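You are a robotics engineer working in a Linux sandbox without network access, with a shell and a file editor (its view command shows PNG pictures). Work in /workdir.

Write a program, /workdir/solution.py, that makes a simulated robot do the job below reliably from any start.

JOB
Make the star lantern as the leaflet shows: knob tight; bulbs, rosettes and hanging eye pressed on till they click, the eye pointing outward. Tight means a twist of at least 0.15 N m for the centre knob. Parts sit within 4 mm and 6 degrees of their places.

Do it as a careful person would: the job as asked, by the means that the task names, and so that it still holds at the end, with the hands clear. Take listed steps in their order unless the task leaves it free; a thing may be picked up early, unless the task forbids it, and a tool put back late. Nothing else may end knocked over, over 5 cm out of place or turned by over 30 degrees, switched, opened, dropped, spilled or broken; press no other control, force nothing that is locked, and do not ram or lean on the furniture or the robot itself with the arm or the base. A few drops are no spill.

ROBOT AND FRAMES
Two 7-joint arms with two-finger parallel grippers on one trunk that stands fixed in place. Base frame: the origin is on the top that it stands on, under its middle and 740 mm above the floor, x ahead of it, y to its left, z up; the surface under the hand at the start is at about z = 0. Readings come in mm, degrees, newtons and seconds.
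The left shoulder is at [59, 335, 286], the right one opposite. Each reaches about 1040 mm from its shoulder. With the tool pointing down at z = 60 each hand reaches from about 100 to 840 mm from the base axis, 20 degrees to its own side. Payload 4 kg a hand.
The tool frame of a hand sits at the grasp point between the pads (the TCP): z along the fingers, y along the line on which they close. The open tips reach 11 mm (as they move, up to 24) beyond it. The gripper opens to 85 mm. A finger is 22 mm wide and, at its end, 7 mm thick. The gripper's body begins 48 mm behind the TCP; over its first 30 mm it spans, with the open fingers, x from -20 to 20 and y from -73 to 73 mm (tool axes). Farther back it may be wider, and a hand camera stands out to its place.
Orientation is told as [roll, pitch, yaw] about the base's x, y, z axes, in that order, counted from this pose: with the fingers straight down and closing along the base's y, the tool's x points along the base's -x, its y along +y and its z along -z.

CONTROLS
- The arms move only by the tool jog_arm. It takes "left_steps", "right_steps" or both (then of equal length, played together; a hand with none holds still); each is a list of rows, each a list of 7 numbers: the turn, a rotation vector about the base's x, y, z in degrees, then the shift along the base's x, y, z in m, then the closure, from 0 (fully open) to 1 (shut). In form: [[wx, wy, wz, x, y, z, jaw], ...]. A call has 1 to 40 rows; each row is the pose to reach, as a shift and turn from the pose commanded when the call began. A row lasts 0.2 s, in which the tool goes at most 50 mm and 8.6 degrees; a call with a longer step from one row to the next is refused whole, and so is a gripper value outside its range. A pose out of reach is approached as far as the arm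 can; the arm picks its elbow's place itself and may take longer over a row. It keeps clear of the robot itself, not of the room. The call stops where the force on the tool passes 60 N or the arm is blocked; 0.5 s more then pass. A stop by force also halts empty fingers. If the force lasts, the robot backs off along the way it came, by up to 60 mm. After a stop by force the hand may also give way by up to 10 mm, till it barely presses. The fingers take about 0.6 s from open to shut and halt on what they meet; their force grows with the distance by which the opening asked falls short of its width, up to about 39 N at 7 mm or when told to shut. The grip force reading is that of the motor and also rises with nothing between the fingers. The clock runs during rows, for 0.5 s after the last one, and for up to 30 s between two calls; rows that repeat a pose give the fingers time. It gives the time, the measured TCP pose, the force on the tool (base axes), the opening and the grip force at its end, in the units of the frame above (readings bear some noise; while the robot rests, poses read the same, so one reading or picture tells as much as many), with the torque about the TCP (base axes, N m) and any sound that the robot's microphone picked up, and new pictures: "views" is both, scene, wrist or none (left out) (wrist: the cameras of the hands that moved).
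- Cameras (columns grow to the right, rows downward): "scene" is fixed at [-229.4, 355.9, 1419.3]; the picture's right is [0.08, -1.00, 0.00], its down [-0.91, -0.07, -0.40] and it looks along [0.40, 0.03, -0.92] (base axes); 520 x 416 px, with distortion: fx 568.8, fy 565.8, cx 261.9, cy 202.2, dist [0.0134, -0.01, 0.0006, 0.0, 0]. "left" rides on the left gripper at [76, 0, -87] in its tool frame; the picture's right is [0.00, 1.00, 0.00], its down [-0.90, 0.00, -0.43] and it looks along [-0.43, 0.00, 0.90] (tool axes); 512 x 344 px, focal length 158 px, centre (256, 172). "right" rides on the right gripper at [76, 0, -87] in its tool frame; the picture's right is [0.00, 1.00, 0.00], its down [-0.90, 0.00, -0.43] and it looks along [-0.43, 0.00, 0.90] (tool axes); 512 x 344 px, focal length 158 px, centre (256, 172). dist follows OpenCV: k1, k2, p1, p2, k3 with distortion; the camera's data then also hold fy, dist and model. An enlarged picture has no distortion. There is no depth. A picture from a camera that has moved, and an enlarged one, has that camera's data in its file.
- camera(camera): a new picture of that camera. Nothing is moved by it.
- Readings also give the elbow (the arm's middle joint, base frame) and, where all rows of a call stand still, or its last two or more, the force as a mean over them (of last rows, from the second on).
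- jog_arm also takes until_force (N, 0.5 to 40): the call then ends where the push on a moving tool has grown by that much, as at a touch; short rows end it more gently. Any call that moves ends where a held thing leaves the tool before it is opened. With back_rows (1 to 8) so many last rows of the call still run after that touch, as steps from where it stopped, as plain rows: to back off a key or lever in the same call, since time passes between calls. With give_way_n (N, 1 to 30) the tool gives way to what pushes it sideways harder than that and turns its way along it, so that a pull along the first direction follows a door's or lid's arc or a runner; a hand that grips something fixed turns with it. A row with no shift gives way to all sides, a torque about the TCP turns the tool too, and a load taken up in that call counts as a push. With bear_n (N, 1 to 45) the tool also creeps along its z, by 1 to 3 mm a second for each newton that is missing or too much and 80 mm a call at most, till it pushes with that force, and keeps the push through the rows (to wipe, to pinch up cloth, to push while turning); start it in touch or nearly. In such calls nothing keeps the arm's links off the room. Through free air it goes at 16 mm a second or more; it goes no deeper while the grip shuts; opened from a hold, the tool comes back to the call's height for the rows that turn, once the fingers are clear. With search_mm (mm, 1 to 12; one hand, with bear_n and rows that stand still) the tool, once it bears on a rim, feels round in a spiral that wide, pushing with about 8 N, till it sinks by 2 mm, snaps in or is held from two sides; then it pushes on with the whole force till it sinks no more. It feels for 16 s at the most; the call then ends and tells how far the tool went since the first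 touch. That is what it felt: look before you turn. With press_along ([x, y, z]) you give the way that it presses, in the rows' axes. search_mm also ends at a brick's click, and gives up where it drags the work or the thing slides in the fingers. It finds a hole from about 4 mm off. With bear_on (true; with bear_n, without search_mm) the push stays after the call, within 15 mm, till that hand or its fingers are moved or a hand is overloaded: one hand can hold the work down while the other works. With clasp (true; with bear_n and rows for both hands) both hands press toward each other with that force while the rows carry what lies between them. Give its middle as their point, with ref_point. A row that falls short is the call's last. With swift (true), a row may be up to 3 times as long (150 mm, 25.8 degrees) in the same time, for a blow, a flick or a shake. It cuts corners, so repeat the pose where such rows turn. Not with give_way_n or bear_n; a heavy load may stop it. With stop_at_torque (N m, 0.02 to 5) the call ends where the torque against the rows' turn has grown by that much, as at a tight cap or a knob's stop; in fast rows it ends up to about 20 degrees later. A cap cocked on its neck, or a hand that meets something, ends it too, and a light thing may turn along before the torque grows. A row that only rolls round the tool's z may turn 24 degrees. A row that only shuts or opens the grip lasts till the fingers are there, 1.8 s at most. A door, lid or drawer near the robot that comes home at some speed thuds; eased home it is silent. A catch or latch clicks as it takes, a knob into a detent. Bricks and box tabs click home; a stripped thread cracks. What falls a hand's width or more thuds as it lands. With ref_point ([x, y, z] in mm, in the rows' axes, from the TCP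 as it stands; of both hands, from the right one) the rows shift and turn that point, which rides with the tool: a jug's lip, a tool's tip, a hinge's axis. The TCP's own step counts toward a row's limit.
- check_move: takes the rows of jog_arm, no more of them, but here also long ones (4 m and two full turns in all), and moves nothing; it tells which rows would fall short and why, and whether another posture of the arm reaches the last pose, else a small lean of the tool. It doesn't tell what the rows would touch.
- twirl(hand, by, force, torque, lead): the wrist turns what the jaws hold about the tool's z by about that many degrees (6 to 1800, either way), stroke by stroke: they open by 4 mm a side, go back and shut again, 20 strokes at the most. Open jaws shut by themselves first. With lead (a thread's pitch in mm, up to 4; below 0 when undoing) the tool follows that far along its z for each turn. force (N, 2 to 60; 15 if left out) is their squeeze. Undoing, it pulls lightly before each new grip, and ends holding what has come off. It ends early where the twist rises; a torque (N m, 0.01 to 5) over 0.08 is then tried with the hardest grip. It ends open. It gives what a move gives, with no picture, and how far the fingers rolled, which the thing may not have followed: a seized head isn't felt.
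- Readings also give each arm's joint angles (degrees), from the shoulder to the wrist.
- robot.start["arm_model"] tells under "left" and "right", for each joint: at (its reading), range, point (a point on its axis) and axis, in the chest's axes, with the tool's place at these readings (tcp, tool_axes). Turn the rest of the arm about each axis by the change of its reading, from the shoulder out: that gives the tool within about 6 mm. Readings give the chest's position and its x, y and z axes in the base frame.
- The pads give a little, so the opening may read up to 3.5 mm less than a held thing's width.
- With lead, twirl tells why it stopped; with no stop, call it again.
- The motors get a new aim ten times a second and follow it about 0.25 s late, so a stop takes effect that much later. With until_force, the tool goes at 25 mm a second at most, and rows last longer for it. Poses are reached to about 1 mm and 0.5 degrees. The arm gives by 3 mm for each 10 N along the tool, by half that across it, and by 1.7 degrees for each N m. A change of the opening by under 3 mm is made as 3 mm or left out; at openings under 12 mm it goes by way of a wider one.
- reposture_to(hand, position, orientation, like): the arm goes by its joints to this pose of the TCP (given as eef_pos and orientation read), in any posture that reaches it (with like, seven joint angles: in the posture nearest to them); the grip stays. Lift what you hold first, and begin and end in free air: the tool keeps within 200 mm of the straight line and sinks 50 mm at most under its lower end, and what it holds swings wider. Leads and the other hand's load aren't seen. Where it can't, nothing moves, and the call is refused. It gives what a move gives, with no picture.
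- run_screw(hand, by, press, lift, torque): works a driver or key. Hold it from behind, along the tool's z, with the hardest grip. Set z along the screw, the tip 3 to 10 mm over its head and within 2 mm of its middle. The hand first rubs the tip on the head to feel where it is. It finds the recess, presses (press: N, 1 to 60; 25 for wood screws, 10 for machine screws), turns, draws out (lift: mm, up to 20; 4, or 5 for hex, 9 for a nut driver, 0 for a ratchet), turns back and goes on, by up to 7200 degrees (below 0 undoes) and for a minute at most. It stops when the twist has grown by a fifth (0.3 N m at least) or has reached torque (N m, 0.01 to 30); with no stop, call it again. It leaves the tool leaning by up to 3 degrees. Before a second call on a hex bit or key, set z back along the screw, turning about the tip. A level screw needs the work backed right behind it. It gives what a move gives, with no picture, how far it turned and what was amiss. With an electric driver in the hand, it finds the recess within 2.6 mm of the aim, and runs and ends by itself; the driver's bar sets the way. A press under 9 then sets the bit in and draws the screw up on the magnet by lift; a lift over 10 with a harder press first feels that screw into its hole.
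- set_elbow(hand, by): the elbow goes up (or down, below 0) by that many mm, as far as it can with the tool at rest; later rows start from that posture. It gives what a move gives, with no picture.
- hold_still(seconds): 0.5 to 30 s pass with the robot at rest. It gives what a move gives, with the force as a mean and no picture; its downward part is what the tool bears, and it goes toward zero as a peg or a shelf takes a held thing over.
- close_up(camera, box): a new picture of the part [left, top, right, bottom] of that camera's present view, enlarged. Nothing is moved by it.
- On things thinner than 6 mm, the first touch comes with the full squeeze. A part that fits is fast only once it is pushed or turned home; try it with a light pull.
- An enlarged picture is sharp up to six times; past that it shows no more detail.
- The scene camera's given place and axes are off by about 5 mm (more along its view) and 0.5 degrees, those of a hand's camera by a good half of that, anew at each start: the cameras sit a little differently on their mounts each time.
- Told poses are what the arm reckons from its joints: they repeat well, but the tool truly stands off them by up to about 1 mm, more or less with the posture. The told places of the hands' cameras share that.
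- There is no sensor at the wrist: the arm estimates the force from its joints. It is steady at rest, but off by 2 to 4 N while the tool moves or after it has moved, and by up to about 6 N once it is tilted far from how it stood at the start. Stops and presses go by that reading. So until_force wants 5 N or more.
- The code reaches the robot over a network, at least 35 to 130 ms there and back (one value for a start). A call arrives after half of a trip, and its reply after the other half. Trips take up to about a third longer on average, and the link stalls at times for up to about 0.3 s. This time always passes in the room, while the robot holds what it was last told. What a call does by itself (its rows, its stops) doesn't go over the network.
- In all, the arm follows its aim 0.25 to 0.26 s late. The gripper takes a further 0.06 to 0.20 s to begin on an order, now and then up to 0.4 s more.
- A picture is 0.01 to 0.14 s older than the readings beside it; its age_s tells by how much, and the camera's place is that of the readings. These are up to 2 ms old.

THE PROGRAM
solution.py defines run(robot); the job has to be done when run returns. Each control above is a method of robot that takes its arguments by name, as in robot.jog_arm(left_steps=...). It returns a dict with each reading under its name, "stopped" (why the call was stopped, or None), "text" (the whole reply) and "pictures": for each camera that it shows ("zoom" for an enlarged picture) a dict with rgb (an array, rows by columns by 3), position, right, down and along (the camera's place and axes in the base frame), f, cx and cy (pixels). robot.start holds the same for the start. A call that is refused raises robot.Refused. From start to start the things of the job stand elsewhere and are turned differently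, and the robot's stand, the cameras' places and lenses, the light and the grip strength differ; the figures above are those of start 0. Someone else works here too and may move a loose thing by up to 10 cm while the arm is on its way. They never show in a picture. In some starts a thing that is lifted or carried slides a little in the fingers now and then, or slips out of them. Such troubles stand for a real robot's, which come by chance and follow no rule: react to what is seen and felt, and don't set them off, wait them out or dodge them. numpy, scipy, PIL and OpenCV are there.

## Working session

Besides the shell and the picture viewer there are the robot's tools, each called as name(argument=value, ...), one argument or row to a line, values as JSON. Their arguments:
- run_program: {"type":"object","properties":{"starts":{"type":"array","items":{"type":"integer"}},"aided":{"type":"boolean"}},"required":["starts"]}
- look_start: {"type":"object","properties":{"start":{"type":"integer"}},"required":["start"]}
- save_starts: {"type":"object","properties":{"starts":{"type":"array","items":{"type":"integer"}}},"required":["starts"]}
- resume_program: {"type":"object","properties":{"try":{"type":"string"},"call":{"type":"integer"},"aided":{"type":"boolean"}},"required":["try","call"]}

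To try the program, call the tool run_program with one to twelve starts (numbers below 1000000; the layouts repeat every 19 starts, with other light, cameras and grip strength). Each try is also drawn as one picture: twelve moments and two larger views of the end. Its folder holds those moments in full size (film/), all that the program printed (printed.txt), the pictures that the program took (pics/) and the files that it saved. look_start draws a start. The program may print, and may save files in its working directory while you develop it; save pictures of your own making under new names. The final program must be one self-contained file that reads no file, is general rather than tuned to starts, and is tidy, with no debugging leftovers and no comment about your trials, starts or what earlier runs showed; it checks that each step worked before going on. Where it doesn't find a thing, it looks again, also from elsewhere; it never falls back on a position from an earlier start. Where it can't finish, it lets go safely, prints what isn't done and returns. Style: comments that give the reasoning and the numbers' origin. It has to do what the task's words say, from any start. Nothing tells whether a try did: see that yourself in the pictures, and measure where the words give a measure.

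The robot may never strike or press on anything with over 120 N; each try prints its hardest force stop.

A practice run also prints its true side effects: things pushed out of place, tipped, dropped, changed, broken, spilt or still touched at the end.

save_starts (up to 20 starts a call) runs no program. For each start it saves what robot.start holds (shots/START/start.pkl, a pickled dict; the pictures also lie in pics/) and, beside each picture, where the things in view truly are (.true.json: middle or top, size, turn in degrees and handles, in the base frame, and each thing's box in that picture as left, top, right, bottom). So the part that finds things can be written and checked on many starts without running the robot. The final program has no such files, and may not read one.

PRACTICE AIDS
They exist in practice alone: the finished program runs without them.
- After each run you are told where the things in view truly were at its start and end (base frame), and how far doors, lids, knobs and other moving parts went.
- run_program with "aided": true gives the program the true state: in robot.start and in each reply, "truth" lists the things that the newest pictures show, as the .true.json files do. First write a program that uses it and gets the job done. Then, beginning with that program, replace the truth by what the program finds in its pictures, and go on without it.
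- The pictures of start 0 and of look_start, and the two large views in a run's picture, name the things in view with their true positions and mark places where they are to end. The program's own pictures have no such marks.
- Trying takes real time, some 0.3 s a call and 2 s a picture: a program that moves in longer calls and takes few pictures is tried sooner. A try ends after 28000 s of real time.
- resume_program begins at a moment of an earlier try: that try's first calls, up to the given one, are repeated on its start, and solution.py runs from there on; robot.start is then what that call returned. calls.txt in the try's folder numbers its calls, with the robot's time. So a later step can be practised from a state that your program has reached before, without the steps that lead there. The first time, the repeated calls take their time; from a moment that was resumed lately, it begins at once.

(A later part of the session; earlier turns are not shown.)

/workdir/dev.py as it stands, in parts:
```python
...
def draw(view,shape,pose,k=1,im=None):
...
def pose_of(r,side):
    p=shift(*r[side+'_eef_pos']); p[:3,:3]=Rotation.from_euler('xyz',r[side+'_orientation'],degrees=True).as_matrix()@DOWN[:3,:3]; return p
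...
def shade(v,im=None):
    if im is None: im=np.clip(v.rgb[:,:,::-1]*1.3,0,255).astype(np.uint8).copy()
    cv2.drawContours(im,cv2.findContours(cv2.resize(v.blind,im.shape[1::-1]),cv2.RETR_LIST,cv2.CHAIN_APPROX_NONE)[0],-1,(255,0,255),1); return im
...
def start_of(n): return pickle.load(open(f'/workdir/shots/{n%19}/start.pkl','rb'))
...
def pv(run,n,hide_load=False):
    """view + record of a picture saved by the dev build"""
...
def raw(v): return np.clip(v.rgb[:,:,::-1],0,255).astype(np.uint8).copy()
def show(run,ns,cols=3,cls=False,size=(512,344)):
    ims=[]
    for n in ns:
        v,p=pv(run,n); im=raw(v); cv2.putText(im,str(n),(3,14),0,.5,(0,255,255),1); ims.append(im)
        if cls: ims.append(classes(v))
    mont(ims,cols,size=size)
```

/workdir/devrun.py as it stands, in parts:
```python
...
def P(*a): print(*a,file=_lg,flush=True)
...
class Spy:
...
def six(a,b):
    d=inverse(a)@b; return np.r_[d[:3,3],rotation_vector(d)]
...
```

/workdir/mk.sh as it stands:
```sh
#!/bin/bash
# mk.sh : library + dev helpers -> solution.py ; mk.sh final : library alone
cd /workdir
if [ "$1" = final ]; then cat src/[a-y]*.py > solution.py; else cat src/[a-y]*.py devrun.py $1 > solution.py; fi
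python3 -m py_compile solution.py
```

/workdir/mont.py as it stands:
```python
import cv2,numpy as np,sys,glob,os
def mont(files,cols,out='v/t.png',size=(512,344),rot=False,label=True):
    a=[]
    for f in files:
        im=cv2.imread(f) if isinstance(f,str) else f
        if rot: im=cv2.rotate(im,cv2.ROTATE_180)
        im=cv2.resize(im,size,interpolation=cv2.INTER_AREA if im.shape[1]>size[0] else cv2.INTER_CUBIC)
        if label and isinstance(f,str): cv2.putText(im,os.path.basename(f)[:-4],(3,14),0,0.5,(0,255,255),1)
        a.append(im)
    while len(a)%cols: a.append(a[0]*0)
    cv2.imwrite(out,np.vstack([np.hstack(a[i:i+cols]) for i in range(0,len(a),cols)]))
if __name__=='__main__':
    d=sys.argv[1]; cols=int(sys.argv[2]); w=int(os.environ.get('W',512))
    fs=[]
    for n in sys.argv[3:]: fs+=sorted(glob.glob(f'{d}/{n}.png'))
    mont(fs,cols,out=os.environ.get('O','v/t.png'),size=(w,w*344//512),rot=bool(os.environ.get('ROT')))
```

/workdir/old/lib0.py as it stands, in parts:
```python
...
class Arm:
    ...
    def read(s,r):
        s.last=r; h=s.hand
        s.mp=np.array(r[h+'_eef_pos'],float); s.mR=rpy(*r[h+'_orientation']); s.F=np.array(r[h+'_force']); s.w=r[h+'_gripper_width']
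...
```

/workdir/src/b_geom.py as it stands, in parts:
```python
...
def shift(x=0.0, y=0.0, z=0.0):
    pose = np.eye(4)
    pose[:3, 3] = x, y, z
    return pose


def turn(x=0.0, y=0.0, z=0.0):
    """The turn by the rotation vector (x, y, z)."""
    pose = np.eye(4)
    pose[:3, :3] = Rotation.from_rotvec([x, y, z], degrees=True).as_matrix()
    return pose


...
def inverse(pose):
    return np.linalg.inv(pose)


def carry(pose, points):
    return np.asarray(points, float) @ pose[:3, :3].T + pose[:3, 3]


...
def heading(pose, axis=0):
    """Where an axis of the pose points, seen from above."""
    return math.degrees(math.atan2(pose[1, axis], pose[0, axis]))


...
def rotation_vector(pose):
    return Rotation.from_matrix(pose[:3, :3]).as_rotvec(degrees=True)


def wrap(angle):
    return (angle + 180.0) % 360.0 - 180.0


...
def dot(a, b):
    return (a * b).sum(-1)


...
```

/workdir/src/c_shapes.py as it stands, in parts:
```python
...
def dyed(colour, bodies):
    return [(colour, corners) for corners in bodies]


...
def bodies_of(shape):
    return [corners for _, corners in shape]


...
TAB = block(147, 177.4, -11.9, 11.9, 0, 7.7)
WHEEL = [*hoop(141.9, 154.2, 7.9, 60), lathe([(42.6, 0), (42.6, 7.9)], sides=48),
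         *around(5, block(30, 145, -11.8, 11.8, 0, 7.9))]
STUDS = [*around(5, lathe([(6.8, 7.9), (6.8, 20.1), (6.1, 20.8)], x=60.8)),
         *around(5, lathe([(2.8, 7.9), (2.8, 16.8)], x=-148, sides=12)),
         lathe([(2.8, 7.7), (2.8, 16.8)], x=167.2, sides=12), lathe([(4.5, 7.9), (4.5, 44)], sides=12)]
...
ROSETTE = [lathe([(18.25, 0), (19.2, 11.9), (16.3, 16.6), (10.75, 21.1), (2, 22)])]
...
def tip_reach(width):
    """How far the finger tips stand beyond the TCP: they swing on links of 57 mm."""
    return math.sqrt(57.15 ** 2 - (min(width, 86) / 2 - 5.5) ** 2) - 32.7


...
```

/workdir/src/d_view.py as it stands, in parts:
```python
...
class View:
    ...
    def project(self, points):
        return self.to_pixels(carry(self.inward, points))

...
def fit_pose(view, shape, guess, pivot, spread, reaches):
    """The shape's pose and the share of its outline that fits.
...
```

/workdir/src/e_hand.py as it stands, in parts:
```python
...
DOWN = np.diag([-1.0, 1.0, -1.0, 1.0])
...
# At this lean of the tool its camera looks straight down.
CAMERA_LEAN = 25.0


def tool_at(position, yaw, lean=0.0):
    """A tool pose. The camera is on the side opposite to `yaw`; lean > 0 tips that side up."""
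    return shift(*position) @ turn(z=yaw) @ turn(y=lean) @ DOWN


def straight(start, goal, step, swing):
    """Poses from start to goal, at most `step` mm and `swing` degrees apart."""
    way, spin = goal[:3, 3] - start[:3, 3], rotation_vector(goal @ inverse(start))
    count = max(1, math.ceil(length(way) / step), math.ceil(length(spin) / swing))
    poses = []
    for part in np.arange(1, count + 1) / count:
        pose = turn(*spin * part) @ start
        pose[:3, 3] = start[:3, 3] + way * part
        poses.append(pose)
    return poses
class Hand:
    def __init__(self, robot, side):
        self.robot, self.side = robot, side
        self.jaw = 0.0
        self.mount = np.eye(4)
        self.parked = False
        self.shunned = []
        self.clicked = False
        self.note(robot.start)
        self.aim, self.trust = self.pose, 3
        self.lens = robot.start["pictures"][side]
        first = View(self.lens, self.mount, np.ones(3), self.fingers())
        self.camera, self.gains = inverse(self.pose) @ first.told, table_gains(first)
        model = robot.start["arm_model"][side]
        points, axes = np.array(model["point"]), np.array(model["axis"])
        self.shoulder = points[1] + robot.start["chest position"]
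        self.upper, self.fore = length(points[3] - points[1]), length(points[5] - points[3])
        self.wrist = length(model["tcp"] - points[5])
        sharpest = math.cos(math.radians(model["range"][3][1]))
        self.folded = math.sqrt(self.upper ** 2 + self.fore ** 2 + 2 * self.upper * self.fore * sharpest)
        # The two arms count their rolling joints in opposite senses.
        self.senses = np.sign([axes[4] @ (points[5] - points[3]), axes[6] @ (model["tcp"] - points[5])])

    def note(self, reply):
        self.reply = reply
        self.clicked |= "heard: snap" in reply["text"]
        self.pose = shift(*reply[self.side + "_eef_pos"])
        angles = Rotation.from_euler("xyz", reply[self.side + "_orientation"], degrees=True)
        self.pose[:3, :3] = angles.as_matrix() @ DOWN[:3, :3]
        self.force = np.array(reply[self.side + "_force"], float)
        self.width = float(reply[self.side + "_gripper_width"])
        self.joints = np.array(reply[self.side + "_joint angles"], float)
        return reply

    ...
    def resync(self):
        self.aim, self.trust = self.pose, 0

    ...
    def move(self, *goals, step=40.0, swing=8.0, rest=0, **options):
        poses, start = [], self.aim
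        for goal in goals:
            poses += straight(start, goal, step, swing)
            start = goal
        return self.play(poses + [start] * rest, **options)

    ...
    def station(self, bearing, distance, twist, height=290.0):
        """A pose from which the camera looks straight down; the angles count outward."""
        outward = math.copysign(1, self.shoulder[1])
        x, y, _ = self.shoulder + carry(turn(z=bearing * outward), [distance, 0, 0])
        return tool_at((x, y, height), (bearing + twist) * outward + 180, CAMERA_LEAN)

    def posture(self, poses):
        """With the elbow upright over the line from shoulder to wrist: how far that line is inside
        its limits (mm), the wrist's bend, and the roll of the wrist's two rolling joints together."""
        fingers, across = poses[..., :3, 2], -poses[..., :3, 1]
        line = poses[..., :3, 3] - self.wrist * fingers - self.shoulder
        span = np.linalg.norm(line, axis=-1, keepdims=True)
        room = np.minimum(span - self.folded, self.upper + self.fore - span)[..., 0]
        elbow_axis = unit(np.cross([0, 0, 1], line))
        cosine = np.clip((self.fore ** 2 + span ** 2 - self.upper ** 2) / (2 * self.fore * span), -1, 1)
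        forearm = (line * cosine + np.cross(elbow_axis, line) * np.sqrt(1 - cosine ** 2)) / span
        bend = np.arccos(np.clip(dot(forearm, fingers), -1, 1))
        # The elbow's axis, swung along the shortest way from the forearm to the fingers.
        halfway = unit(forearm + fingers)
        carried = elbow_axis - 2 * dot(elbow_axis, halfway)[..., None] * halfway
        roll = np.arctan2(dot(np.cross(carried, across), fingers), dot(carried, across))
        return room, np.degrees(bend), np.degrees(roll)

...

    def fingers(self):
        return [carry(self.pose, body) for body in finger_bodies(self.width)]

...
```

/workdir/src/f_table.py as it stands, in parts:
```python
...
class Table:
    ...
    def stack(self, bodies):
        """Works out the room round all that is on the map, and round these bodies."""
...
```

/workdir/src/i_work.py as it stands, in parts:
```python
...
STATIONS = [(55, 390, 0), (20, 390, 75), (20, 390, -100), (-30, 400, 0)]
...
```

View /workdir/v/t.png

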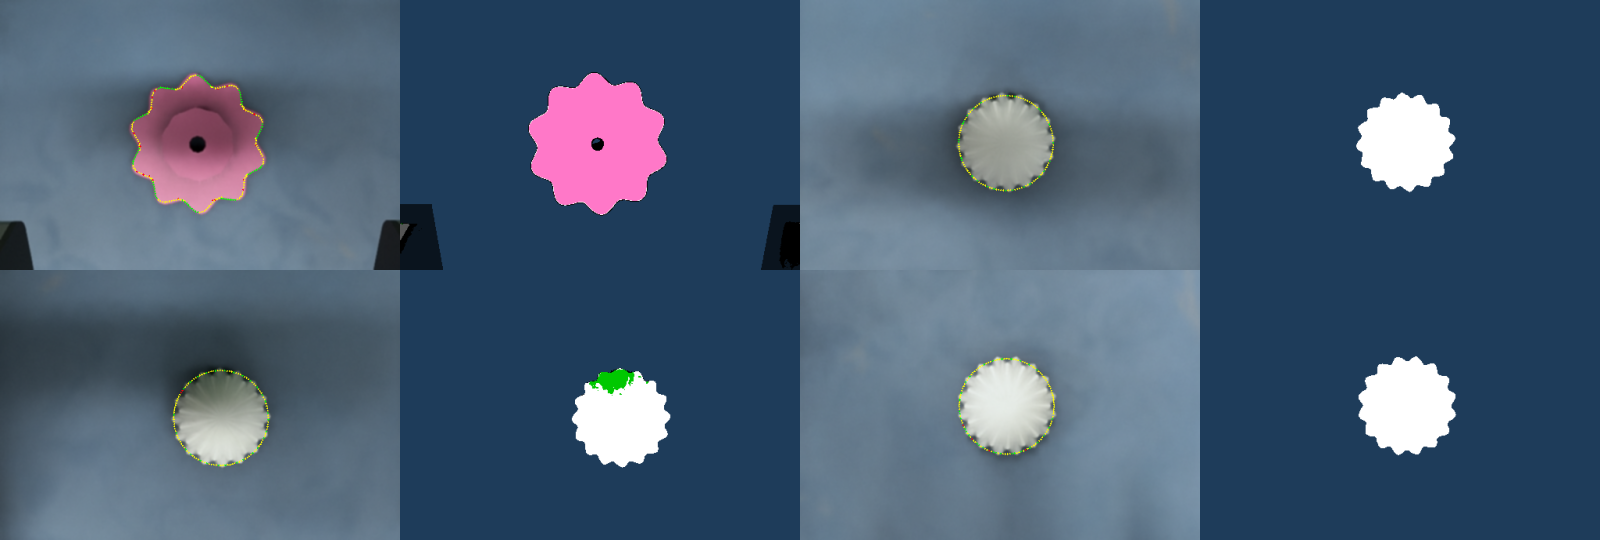

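```bash
cd /workdir
cat > t6.py <<'EOF'
from dev import *
s=start_of(15)
for side in('left','right'):
    m=s['arm_model'][side]; T=np.eye(4)
    for a,p,ax in zip(m['at'],m['point'],m['axis']):
        print(side,carry(T,p),T[:3,:3]@ax)
        T=T@shift(*p)@turn(*(-a*np.array(ax)))@shift(*-np.array(p))
    print(carry(T,m['tcp']),(T[:3,:3]@np.array(m['tool_axes']).T).T)
print(s['chest position'],s['left_joint angles'],s['right_joint angles'])
import glob
for f in sorted(glob.glob('runs/015_start15/p*.pkl'))[8:120:5]:
    p=pickle.load(open(f,'rb')); print(f[-9:-4],p['side'][0],p['reply'][p['side']+'_joint angles'])
EOF
python3 t6.py
```

```text
left [  60.   330.  -128.3] [ 0.  0. -1.]
left [ 59.95 335.39   0.  ] [-0.  1.  0.]
left [ 59.95 341.78 210.43] [0. 0. 1.]
left [ 60.   335.38 420.8 ] [0. 1. 0.]
left [ 60.   329.01 629.22] [0. 0. 1.]
left [ 60.04 328.88 735.22] [0. 1. 0.]
left [ 60.11 328.64 902.62] [-0. -0.  1.]
[  60.12  328.65 1044.72] [[-1.  0. -0.]
 [-0. -1. -0.]
 [-0. -0.  1.]]
right [  60.  -330.  -128.3] [0. 0. 1.]
right [  60.02 -335.33    0.  ] [0. 1. 0.]
right [  59.99 -341.72  210.37] [-0. -0. -1.]
right [  59.99 -335.36  420.8 ] [-0.  1. -0.]
right [  60.08 -329.01  629.28] [-0. -0. -1.]
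right [  60.05 -328.82  735.16] [-0.  1. -0.]
right [  60.1  -328.6   902.66] [-0. -0. -1.]
[  60.2  -328.58 1044.66] [[-1. -0.  0.]
 [ 0. -1.  0.]
 [ 0.  0.  1.]]
[-0.1, 0.1, 285.8] [11.2, 25.9, -29.6, 88.1, 13.3, 69.4, 137.0] [-30.7, 21.9, -71.9, 88.5, 20.8, 84.6, 138.2]
p0023 l [27.0, 14.5, -18.0, 114.5, -4.9, 28.0, 20.2]
p0036 l [21.8, 43.2, -47.8, 93.7, 35.9, 59.4, 99.0]
p0053 r [91.5, 58.9, 41.3, 78.6, 3.8, 75.7, -120.8]
p0066 r [31.6, 51.0, -40.1, 72.1, 5.4, 64.9, 88.1]
p0088 l [41.7, 59.8, 17.9, 55.2, -25.1, 85.0, -23.8]
p0101 l [43.8, 36.9, 20.7, 128.0, 20.7, 42.3, 31.3]
p0114 l [56.7, 49.1, 52.6, 81.8, -13.3, 70.8, -98.6]
p0127 l [50.9, 49.0, 0.4, 75.2, -1.3, 55.1, 22.6]
p0140 l [21.1, 35.9, 32.1, 115.0, -30.7, 37.7, -59.7]
p0155 l [50.6, 33.1, 1.0, 109.8, -1.2, 37.8, -12.8]
p0170 l [47.4, 42.2, -17.4, 93.2, 16.7, 47.0, 71.6]
p0181 l [51.2, 55.4, -31.7, 58.3, 1.1, 66.3, 80.3]
p0201 l [34.7, 59.9, -35.5, 126.2, 10.4, -43.6, 37.2]
p0218 l [73.9, 48.3, 17.2, 91.8, 30.4, 46.3, 65.6]
p0235 l [65.3, 45.0, -9.5, 94.3, -20.0, 33.3, 78.1]
p0257 l [100.4, 57.2, -5.3, 95.5, 65.5, 68.2, -151.9]
p0273 l [42.1, 62.3, -55.5, 56.8, 32.2, 60.2, 39.2]
p0291 l [-18.6, 44.9, -39.5, 84.7, 3.5, 65.4, 104.7]
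p0311 r [54.7, 52.6, 15.2, 79.3, 6.9, 77.0, 33.9]
p0324 r [26.5, 42.9, 26.4, 115.9, -40.3, -5.1, 2.3]
p0343 l [52.0, 34.1, -30.2, 101.0, 46.6, 31.4, -51.3]
p0356 l [16.4, 68.8, -54.9, 66.9, 20.6, 80.1, -67.1]
p0373 r [134.0, -50.5, 136.8, 99.7, 56.0, 29.8, -25.1]
```

```bash
cd /workdir && cp -r src old/src_v1 && python3 - <<'EOF'
import re
s=open('src/e_hand.py').read()
a=s.index('        self.upper, self.fore = ')
b=s.index('    def note(self')
s=s[:a]+'''        links = np.diff([points[1], points[3], points[5], model["tcp"]], axis=0)
        self.upper, self.fore, self.wrist = np.linalg.norm(links, axis=1)
        self.limits = np.array(model["range"])[:, 1]
        # The two arms count their rolling joints in opposite senses.
        self.senses = np.ones(7)
        self.senses[::2] = np.sign(dot(axes[::2], np.vstack([[0, 0, 1], links])))

'''+s[b:]
a=s.index('    def posture(self')
b=s.index('    def fingers(self')
s=s[:a]+'''    def pose_at(self, joints):
        """The tool's pose for these joint angles, to about a centimetre."""
        pose = shift(*self.shoulder)
        for k, link in enumerate((self.upper, self.fore, self.wrist)):
            roll, bend = (joints * self.senses)[2 * k:2 * k + 2]
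            pose = pose @ turn(z=roll) @ turn(y=bend) @ shift(z=link)
        return pose @ turn(z=joints[6] * self.senses[6] + 180)

    def postures(self, poses):
        """Joint angles for each of the poses and SWIVELS (last index but one), and their strains.

        A strain is 0 for an easy posture, 1 and over for one that the arm can't be trusted to reach.
        """
        poses = poses[..., None, :, :]
        line = poses[..., :3, 3] - self.wrist * poses[..., :3, 2] - self.shoulder
        span = np.linalg.norm(line, axis=-1)
        elbow = np.arccos(np.clip((span ** 2 - self.upper ** 2 - self.fore ** 2) / (2 * self.upper * self.fore), -1, 1))
        raised = np.arctan2(self.fore * np.sin(elbow), self.upper + self.fore * np.cos(elbow))
        upper_arm = (spin(2, np.arctan2(line[..., 1], line[..., 0])) @ spin(1, np.arccos(line[..., 2] / span))
                     @ spin(2, np.radians(SWIVELS)) @ spin(1, -raised))
        wrist = roll_bend_roll(np.swapaxes(upper_arm @ spin(1, elbow), -1, -2) @ (poses[..., :3, :3] * [-1, -1, 1]))
        # Bending the wrist the other way gives the same pose; the way that rolls the forearm less is taken.
        wrist = np.where(np.abs(wrist[..., :1]) > 90, wrap(wrist * [1, -1, 1] + [180, 0, 180]), wrist)
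        joints = np.concatenate([roll_bend_roll(upper_arm), np.degrees(elbow)[..., None] + 0 * wrist[..., :1], wrist], -1)
        near_limit = (1 - (self.limits - np.abs(joints) - 7) / 25).max(-1)
        stretched = (span + 60 - self.upper - self.fore) / 50
        return joints * self.senses, np.maximum(np.maximum(near_limit, stretched), 0) + (SWIVELS / 100) ** 2

    def strain(self, poses):
        return self.postures(poses)[1].min(-1)

    def posture(self, poses):
        """The easiest joint angles for each of the poses."""
        joints, strains = self.postures(poses)
        return np.take_along_axis(joints, strains.argmin(-1)[..., None, None], -2)[..., 0, :]

    def swing_to(self, goal, joints):
        """Goes to the pose by the joints, which unlike rows can't wind the arm against its stops."""
        angles = Rotation.from_matrix(goal[:3, :3] @ DOWN[:3, :3]).as_euler("xyz", degrees=True)
        reply = self.note(self.robot.reposture_to(hand=self.side, position=goal[:3, 3].tolist(),
                                                  orientation=angles.tolist(), like=joints.tolist()))
        self.resync()
        return reply

'''+s[b:]
s=s.replace('''CAMERA_LEAN = 25.0
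''','''CAMERA_LEAN = 25.0
# How far the elbow may be swung from upright, about the line from shoulder to wrist.
SWIVELS = np.array([0.0, 20.0, -20.0, 40.0, -40.0])


def spin(axis, radians):
    """The matrices that turn by these angles about the y (1) or z (2) axis."""
    vectors = np.ravel(radians)[:, None] * np.eye(3)[axis]
    return Rotation.from_rotvec(vectors).as_matrix().reshape(*np.shape(radians), 3, 3)


def roll_bend_roll(turns):
    """The angles about z, y and z again that make up these rotation matrices."""
    return np.degrees(np.stack([np.arctan2(turns[..., 1, 2], turns[..., 0, 2]),
                                np.arccos(np.clip(turns[..., 2, 2], -1, 1)),
                                np.arctan2(turns[..., 2, 1], -turns[..., 2, 0])], -1))
''')
open('src/e_hand.py','w').write(s)
EOF
cat > t6.py <<'EOF'
from dev import *
s=start_of(15); r=types.SimpleNamespace(start=s); H={k:Hand(r,k) for k in('left','right')}
for f in sorted(glob.glob('runs/015_start15/p*.pkl'))[8:120:9]:
    p=pickle.load(open(f,'rb')); h=H[p['side']]; q=np.array(p['reply'][h.side+'_joint angles']); T=pose_of(p['reply'],h.side)
    d=inverse(T)@h.pose_at(q); a=h.posture(T); e=inverse(T)@h.pose_at(a)
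    print(h.side[0],q.round(),d[:3,3].round(),rotation_vector(d).round(),a.round(),e[:3,3].round(1),rotation_vector(e).round(1),h.strain(T).round(2))
t=time.time(); h.strain(np.array([T]*8640)); print(time.time()-t)
EOF
python3 t6.py
cat > ex7.py <<'EOF'
def run(robot):
    spy=Spy(robot); H=[Hand(spy,'left'),Hand(spy,'right')]
    def go(h,g):
        q=h.posture(g); t=spy.last['time_s']; q0=h.joints; t0=_tm.time()
        try: r=h.swing_to(g,q)
        except robot.Refused as e: P('REFUSED',h.side,g[:3,3],(q-q0).round(),str(e)[:300]); return
        P(h.side,g[:3,3],f"dt {r['time_s']-t:.1f} real {_tm.time()-t0:.1f} dq",(q-q0).round(),'err',(h.joints-q).round(),six(g,h.pose))
    for h in H: go(h,h.station(*STATIONS[0]))
    h=H[1]
    for st in STATIONS[1:]: go(h,h.station(*st))
    for p,yaw,lean in [((630,-466,130),0,20),((400,-40,130),90,0),((400,-40,130),-100,35),((400,-40,130),0,-35),((400,-40,130),60,55),((200,100,130),0,55),((200,200,130),-100,35),((300,-750,300),0,0),((300,200,130),0,0),((200,-380,130),170,-20)]:
        g=tool_at(p,yaw,lean); go(h,g); q=h.joints; a=h.pose
        h.move(shift(z=-60)@g,rest=1); P('    down',(h.joints-q).round(),six(shift(z=-60)@g,h.pose),f'{h.strain(g):.2f}',q); h.move(g)
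    P(h.reply['text'])
EOF
./mk.sh ex7.py
```

```text
l [ 27.  14. -18. 114.  -5.  28.  20.] [-2. -6.  1.] [-0. -0.  0.] [ 43.  14.   0. 115. -15.  29.  29.] [-0.  0.  0.] [-0. -0.  0.] 0.06
r [ 107.   48.   43.  108.   19.   45. -117.] [ 7. 11. -3.] [-0.  0.  0.] [  98.   45.   29.  106.   32.   49. -129.] [0. 0. 0.] [0. 0. 0.] 0.04
l [ 42.  61.  18.  54. -26.  86. -24.] [-2. -7. -3.] [-0.  0.  0.] [ 35.  61.   0.  52. -11.  84. -33.] [-0. -0.  0.] [ 0. -0.  0.] 0.0
l [ 30.  42.  22. 110. -64.  58. -34.] [ 4. -4. -7.] [-0.  0.  0.] [ 15.  41.   0. 109. -53.  46. -44.] [ 0. -0.  0.] [0. 0. 0.] 0.0
l [51. 49.  0. 75. -1. 56. 22.] [-5. -3. -0.] [0. 0. 0.] [52. 49.  0. 74. -0. 56. 21.] [-0.  0.  0.] [-0. -0.  0.] 0.0
l [ 51.  33.   1. 110.  -1.  38. -13.] [-2. -6. -0.] [-0. -0.  0.] [ 51.  33.   0. 109.  -0.  38. -14.] [-0.  0. -0.] [ 0. -0.  0.] 0.0
l [ 51.  55. -32.  58.   1.  66.  80.] [-5.  0.  3.] [ 0. -0.  0.] [ 64.  52.   0.  58. -27.  70.  95.] [-0. -0. -0.] [ 0. -0. -0.] 0.0
l [74. 48. 18. 92. 30. 47. 66.] [-6.  6. -0.] [ 0. -0. -0.] [64. 47.  0. 90. 44. 54. 55.] [ 0.  0. -0.] [-0. -0. -0.] 0.0
l [ 47.  48. -20.  69.  -7.  77. 120.] [-5.  4.  2.] [-0. -0. -0.] [ 57.  47.   0.  68. -21.  80. 130.] [0. 0. 0.] [-0.  0. -0.] 0.0
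l [ 42.  62. -56.  57.  32.  60.  39.] [-4. -3.  9.] [ 0.  0. -0.] [ 62.  52.   0.  57. -24.  59.  69.] [ 0.  0. -0.] [0. 0. 0.] 0.0
r [55. 53. 15. 79.  7. 77. 34.] [-8. -2.  2.] [ 0. -0. -0.] [47. 53. -0. 78. 17. 80. 25.] [0. 0. 0.] [ 0.  0. -0.] 0.0
r [101.  57.  31.  99.  27.  56.  49.] [-5. -8. -2.] [-0. -0. -0.] [81. 54. -0. 97. 49. 70. 30.] [ 0.  0. -0.] [-0.  0.  0.] 0.0
r [124. -40. 127. 105.  51.  31. -24.] [-15.  22.  -0.] [0. 0. 0.] [-18.  30.  -0. 104. -19.  24.  33.] [ 0.  0. -0.] [-0.  0. -0.] 0.0
0.024036645889282227
```

run_program(
  starts=[15],
)

```text
start 15: the program ran to its end; ended at 145 s after 35 calls; force stops 0; side effects: none; picture: runs/016_start15/film.png
truly, at the start (base frame, mm): yellow star point middle [284.0, 196.0, 11.0], turned -89.0 degrees; red star point middle [536.0, 226.0, 11.0], turned -80.0 degrees; green star point middle [460.0, 344.0, 11.0], turned -90.0 degrees; green star point middle [414.0, 212.0, 11.0], turned -91.0 degrees; red star point middle [304.0, 354.0, 11.0], turned -74.0 degrees; centre flower middle [630.0, -466.0, 7.0], turned -105.0 degrees; fairy bulb middle [147.0, -219.0, 9.0], turned 46.0 degrees; fairy bulb middle [276.0, -231.0, 9.0], turned -71.0 degrees; fairy bulb middle [633.0, -362.0, 9.0], turned -29.0 degrees; fairy bulb middle [201.0, -310.0, 9.0], turned -1.0 degrees; fairy bulb middle [274.0, -353.0, 9.0], turned 129.0 degrees; white rosette middle [196.0, -379.0, 11.0], turned -48.0 degrees; white rosette middle [494.0, -295.0, 11.0], turned 125.0 degrees; white rosette middle [389.0, -372.0, 11.0], turned -28.0 degrees; white rosette middle [696.0, -334.0, 11.0], turned 166.0 degrees; white rosette middle [410.0, -246.0, 11.0], turned -139.0 degrees
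truly, at the end (base frame, mm): yellow star point middle [195.0, 160.0, 11.0], turned -114.0 degrees; red star point middle [536.0, 226.0, 11.0], turned -80.0 degrees; green star point middle [460.0, 344.0, 11.0], turned -90.0 degrees; green star point middle [414.0, 212.0, 11.0], turned -91.0 degrees; red star point middle [304.0, 354.0, 11.0], turned -74.0 degrees; centre flower middle [630.0, -466.0, 7.0], turned -105.0 degrees; fairy bulb middle [147.0, -219.0, 9.0], turned 46.0 degrees; fairy bulb middle [276.0, -231.0, 9.0], turned -71.0 degrees; fairy bulb middle [633.0, -362.0, 9.0], turned -29.0 degrees; fairy bulb middle [201.0, -310.0, 9.0], turned -1.0 degrees; fairy bulb middle [274.0, -353.0, 9.0], turned 129.0 degrees; white rosette middle [196.0, -379.0, 11.0], turned -48.0 degrees; white rosette middle [494.0, -295.0, 11.0], turned 125.0 degrees; white rosette middle [389.0, -372.0, 11.0], turned -28.0 degrees; white rosette middle [696.0, -334.0, 11.0], turned 166.0 degrees; white rosette middle [410.0, -246.0, 11.0], turned -139.0 degrees
```

```bash
cd /workdir; cut -c1-330 runs/016_start15/log.txt | grep -v '^   c' | head -50
```

```text
left [284.6 654.9 290. ] dt 7.4 real 6.7 dq [  30.  -12.  140.   31.  -40.  -25. -109.] err [ 3.  0.  7.  1. -1.  1.  5.] [-0.3  0.1  0.3  0.   0.1  0.2]
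right [ 280.9 -654.   290. ] dt 9.2 real 7.5 dq [  72.   -8.  183.   30.  -48.  -41. -110.] err [ 4.  0.  8.  1. -1.  1.  5.] [-0.1 -0.3 -0.3 -0.2 -0.1 -0.2]
right [ 423.7 -467.9  290. ] dt 7.6 real 7.1 dq [ -46.   -2. -119.  -19.   54.   25. -137.] err [ 1. -0.  2.  1.  0. -1.  1.] [-0.7  0.3  0.7 -0.   0.2  0. ]
right [ 423.7 -467.9  290. ] dt 12.3 real 9.9 dq [-38.   7.  -2. -10. -49.  12. 227.] err [-1. -0. -0.  0.  0.  0.  1.] [ 0.2 -0.3 -0.4 -0.2 -0.1 -0. ]
right [ 403.6 -134.5  290. ] dt 8.2 real 6.6 dq [ -22.   -5. -105.   26.   49.  -38. -152.] err [ 4.  0.  7. -1. -1. -1.  4.] [-0.3 -0.2  0.1  0.  -0.1 -0.3]
right [ 630. -466.  130.] dt 7.7 real 6.3 dq [  51.   51.  120.  -83.  -40.   59. -138.] err [-1. -1. -1.  1.  1. -0.  0.] [-0.5 -0.4  0.1 -0.1  0.1  0.1]
    down [ 1.  2. -0.  6. -0. -8.  0.] [ 0.8  0.8 -0.1  0.  -0.1  0. ] 0.81 [  -6.3   64.8   20.6   34.7  -12.7  101.7 -161.9]
right [400. -40. 130.] dt 3.8 real 3.1 dq [ 47. -33. -21.  65.  13. -52.  31.] err [ 0. -1.  1.  1. -0. -1.  1.] [0.  0.2 0.3 0.  0.  0. ]
    down [ 0.  6.  0.  3. -1. -9.  0.] [-0.  -0.2 -0.4  0.   0.   0.1] 0.00 [  40.8   30.3    0.7  101.6   -0.5   48.1 -129.8]
right [400. -40. 130.] dt 14.0 real 9.7 dq [-21.  -4.  -2.  24. -75. -18. 258.] err [-2. -0. -2.  1.  1. -1.  0.] [ 0.  -0.4 -0.3  0.  -0.2 -0.2]
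    down [ -0.  10.  -0.   2. -22.  -1.  25.] [-0.6  0.8  0.3 -0.   0.1  0.2] 0.51 [ 19.   26.2  -1.7 126.4 -75.6  29.8 128.3]
right [400. -40. 130.] dt 8.6 real 4.8 dq [ 38.   1.  -3.  -2. 153.  -0. -78.] err [-0. -0. -0.  1.  1. -0. -1.] [ 0.2  0.4 -0.3 -0.1 -0.  -0. ]
    down [  2.  10.   3.   2.  20.  -2. -23.] [-0.3 -0.8  0.3  0.2  0.   0.1] 0.49 [ 60.3  26.4  -0.4 126.1  75.9  31.1  51. ]
REFUSED right [400. -40. 130.] [ -11.   46.    2.  -88.  -64.   92. -217.] it found no way there; nothing moved
    down [-22.  50. -31. -82. -43.  86. 125.] [ 2.   0.1 -1.6 -0.5 -3.7  2.7] 1.55 [ 58.9  26.4  -2.2 126.   76.1  32.   50.8]
right [200. 100. 130.] dt 3.6 real 2.2 dq [ -1. -17.  10.  30. -56. -32. -41.] err [-0.  0. -0.  1.  1. -1.  0.] [-0.1  0.4  0.1  0.1  0.1 -0. ]
    down [ 1.  6.  1. -0.  1. -4.  4.] [ 0.2 -0.3  0.1  0.2  0.2 -0.1] 0.04 [ 35.3  59.4 -24.   75.1 -21.8  84.4 134.6]
right [200. 200. 130.] dt 10.2 real 7.4 dq [  38.  -29.   24.   42.   77.  -89. -184.] err [ 1. -0.  1.  1. -7. -1.  7.] [-0.4  0.2  0.3 -0.3  0.1 -0.3]
    down [ 10.   9.  14.   2.  -6. -13.   3.] [ 0.3 -0.3 -0.   0.2 -0.2  0.1] 0.20 [ 73.5  29.6   0.8 119.2  49.3  -5.7 -43.1]
right [ 300. -750.  300.] dt 8.4 real 6.4 dq [-131.   -5.    2.  -42.  -52.   83.  -74.] err [-1.  0.  0. -1. -0.  0.  1.] [ 0.2 -0.4 -0.4 -0.1  0.   0. ]
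    down [ -1.   2.  -1.   8.   1. -10.  -0.] [ 0.2  0.8  0.5 -0.2  0.  -0.1] 0.00 [ -60.4   24.7    0.1   76.    -0.2   79.4 -119.4]
right [300. 200. 130.] dt 12.5 real 9.3 dq [126.  22.  -0.  -7.  -0. -15. 234.] err [-0. -1. -1.  1.  1. -1. -1.] [-0.1 -0.2 -0.1  0.2 -0.2  0. ]
    down [-1.  4. -1.  3.  0. -8. -0.] [-0.4  0.2  0.1 -0.1  0.3  0. ] 0.00 [ 65.2  45.7  -0.8  70.8   0.9  63.6 113.8]
right [ 200. -380.  130.] dt 6.4 real 5.0 dq [ -79.  -32.    1.   66.    2.  -14. -111.] err [ 1. -0.  3.  0. -0. -0.  2.] [0.1 0.1 0.3 0.1 0.2 0.3]
    down [ -2.  12.  -2.   4.   1. -15.  -1.] [-0.4 -0.1  0.4  0.  -0.2  0. ] 0.95 [-13.3  13.5   3.3 137.2   1.8  49.1   4.9]
time_s: 145.3
left_eef_pos: [284.5, 654.8, 289.7]
left_orientation: [-0.2, 25.1, -125.2]
left_force: [0.4, 1.5, -0.1]
left_moment: [-0.13, 0.21, 0.06]
left_gripper_width: 85.3
left_finger_force: 0.1
left_joint angles: [43.9, 14.6, 117.2, 119.9, -28.2, 45.3, 32.6]
left_elbow: [149.8, 263.0, 692.1]
right_eef_pos: [200.0, -380.4, 131.0]
right_orientation: [0.0, -19.8, 170.0]
right_force: [0.3, -1.0, -0.5]
right_moment: [0.16, -0.05, -0.16]
right_gripper_width: 85.3
right_finger_force: 0.0
right_joint angles: [-15.0, 13.3, 1.1, 137.0, 2.4, 49.5, 4.3]
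right_elbow: [152.0, -360.2, 695.2]
right joints allow a turn about the tool's z of: [270.0, -280.0]
chest position: [-0.1, 0.1, 285.8]
chest axes: [[1.0, 0.0, 0.0], [0.0, 1.0, 0.0], [0.0, 0.0, 1.0]]
```

```bash
cd /workdir
cat > t5.py <<'EOF'
from dev import *
R='015_start15'; ims=[]
def lantern(p):
    parts=[carry(seat,b) for k,seat in p['mounted'] for b in bodies_of(k.shape)]
    return [("red", TAB), *dyed("solid", WHEEL + STUDS + parts)]
for n in (510,513,514,523,488,210,305,218,471):
    v,p=pv(R,n)
    if n in(513,):
        v,p=pv(R,n,True); _,q=pv(R,514); ims.append(draw(v,lantern(p),q['frame']))
    elif p['load']:
        k,h=p['load']; X=p['T']@h; sh=k.solid if n==510 else k.shape
        X2,s=fit_pose(v,sh,X,p['T']@shift(z=tip_reach(k.width)-k.depth),(2,1,.5,.5,2,3),(4,2,1.2,1)); ims.append(shade(v,draw(v,sh,X2))); print(n,s,(inverse(p['T'])@X2)[:3,3])
    else: ims.append(raw(v))
mont(ims,3)
EOF
python3 t5.py
```

```text
510 0.672 [ 1.23 -0.23 28.23]
514 0.7401574803149606 [ 1.59  0.49 28.28]
488 0.48091603053435117 [-1.09  0.47 25.76]
210 0.42857142857142855 [ 3.63  0.79 31.71]
305 0.25806451612903225 [ 3.22  1.24 31.56]
```

View /workdir/v/t.png

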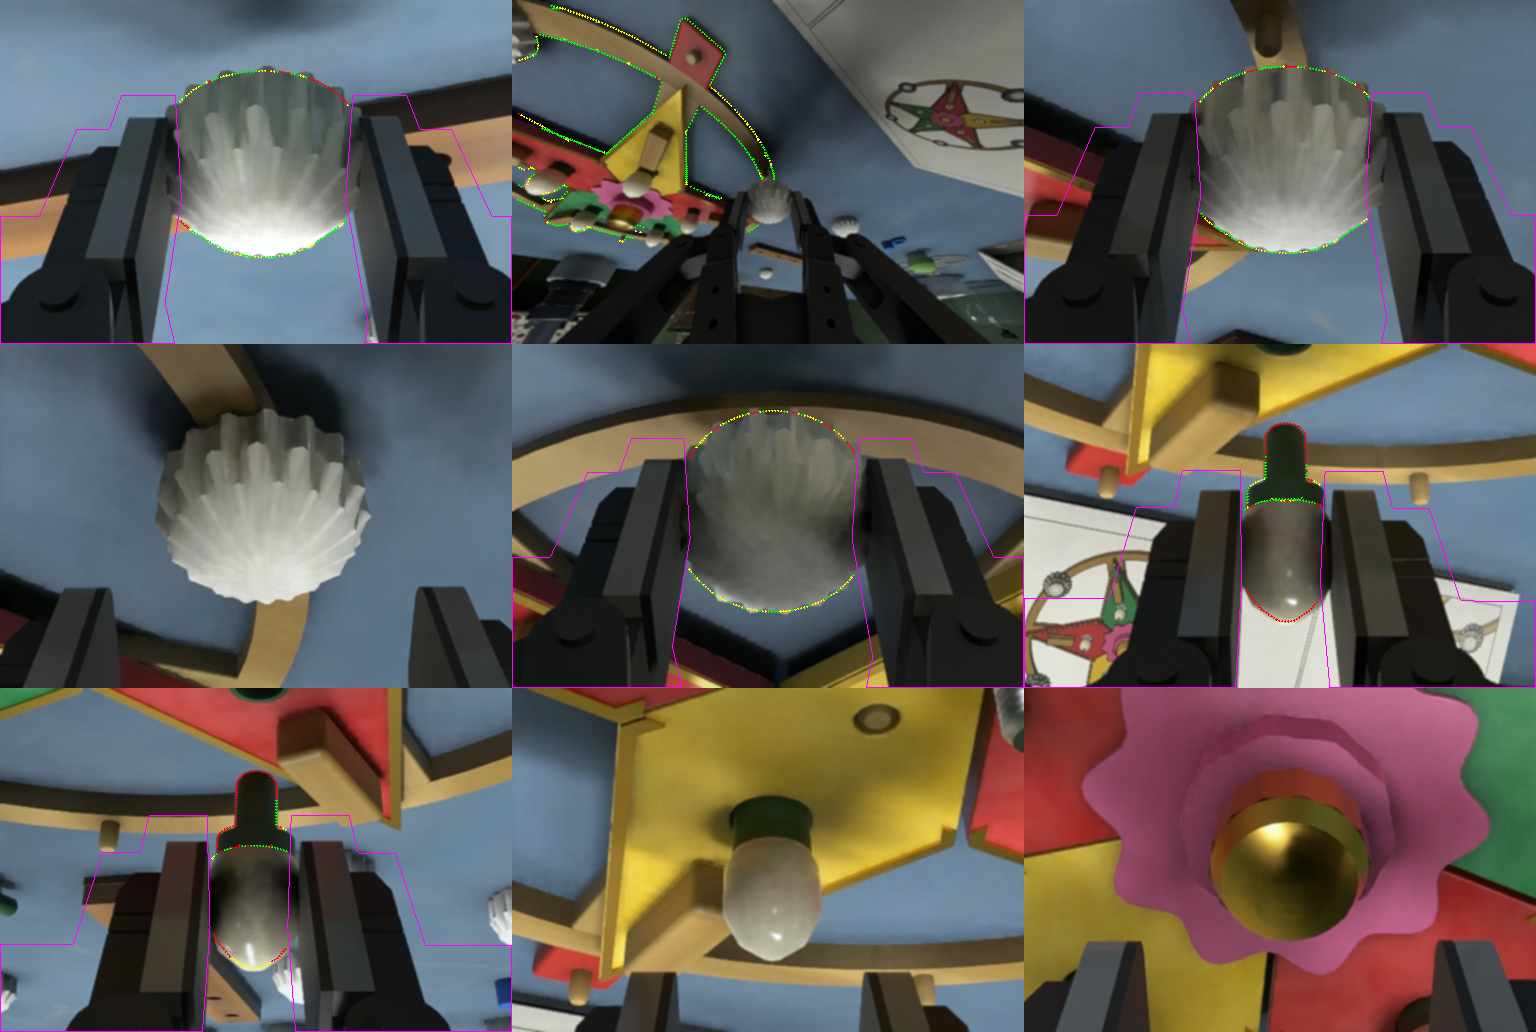

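```bash
cd /workdir && cat >> dev.py <<'EOF'
def lantern(p):
    parts=[carry(seat,b) for k,seat in p['mounted'] for b in bodies_of(k.shape)]
    return [("red", TAB), *dyed("solid", WHEEL + STUDS + parts)]
def wire(v,im,bodies,col=(0,255,255),k=1):
    for b in bodies:
        if carry(v.inward,b)[:,2].min()<15: continue
        h=cv2.convexHull(np.round(((v.project(b)+.5)*k-.5)*8).astype(np.int32)); cv2.polylines(im,[h],True,col,1,cv2.LINE_AA,3)
    return im
EOF
cat > t5.py <<'EOF'
from dev import *
R='015_start15'; ims=[]
v,p=pv(R,513,True); v2,q=pv(R,514); F=q['frame']
a=draw(v,lantern(p),F,3)[:688,:1024]
b=wire(v2,raw(v2),[carry(F,x) for x in STUDS+WHEEL[:60]])
v3,r=pv(R,523); _,s=pv(R,527)
c=wire(v3,raw(v3),[carry(r['frame'],x) for x in STUDS+WHEEL[:60]]+[carry(r['frame']@s['mounted'][-1][1],ROSETTE[0])])
cv2.imwrite('v/t.png',np.hstack([a,np.vstack([b,c])])); print(F[:3,3],rotation_vector(F),heading(s['mounted'][-1][1]),p['T'][:3,3],heading(p['T']))
EOF
python3 t5.py
```

```text
[392.07 -40.74  -0.02] [0.05 0.29 0.31] -141.0 [ 521.2 -124.4   64.4] 39.19999999999999
```

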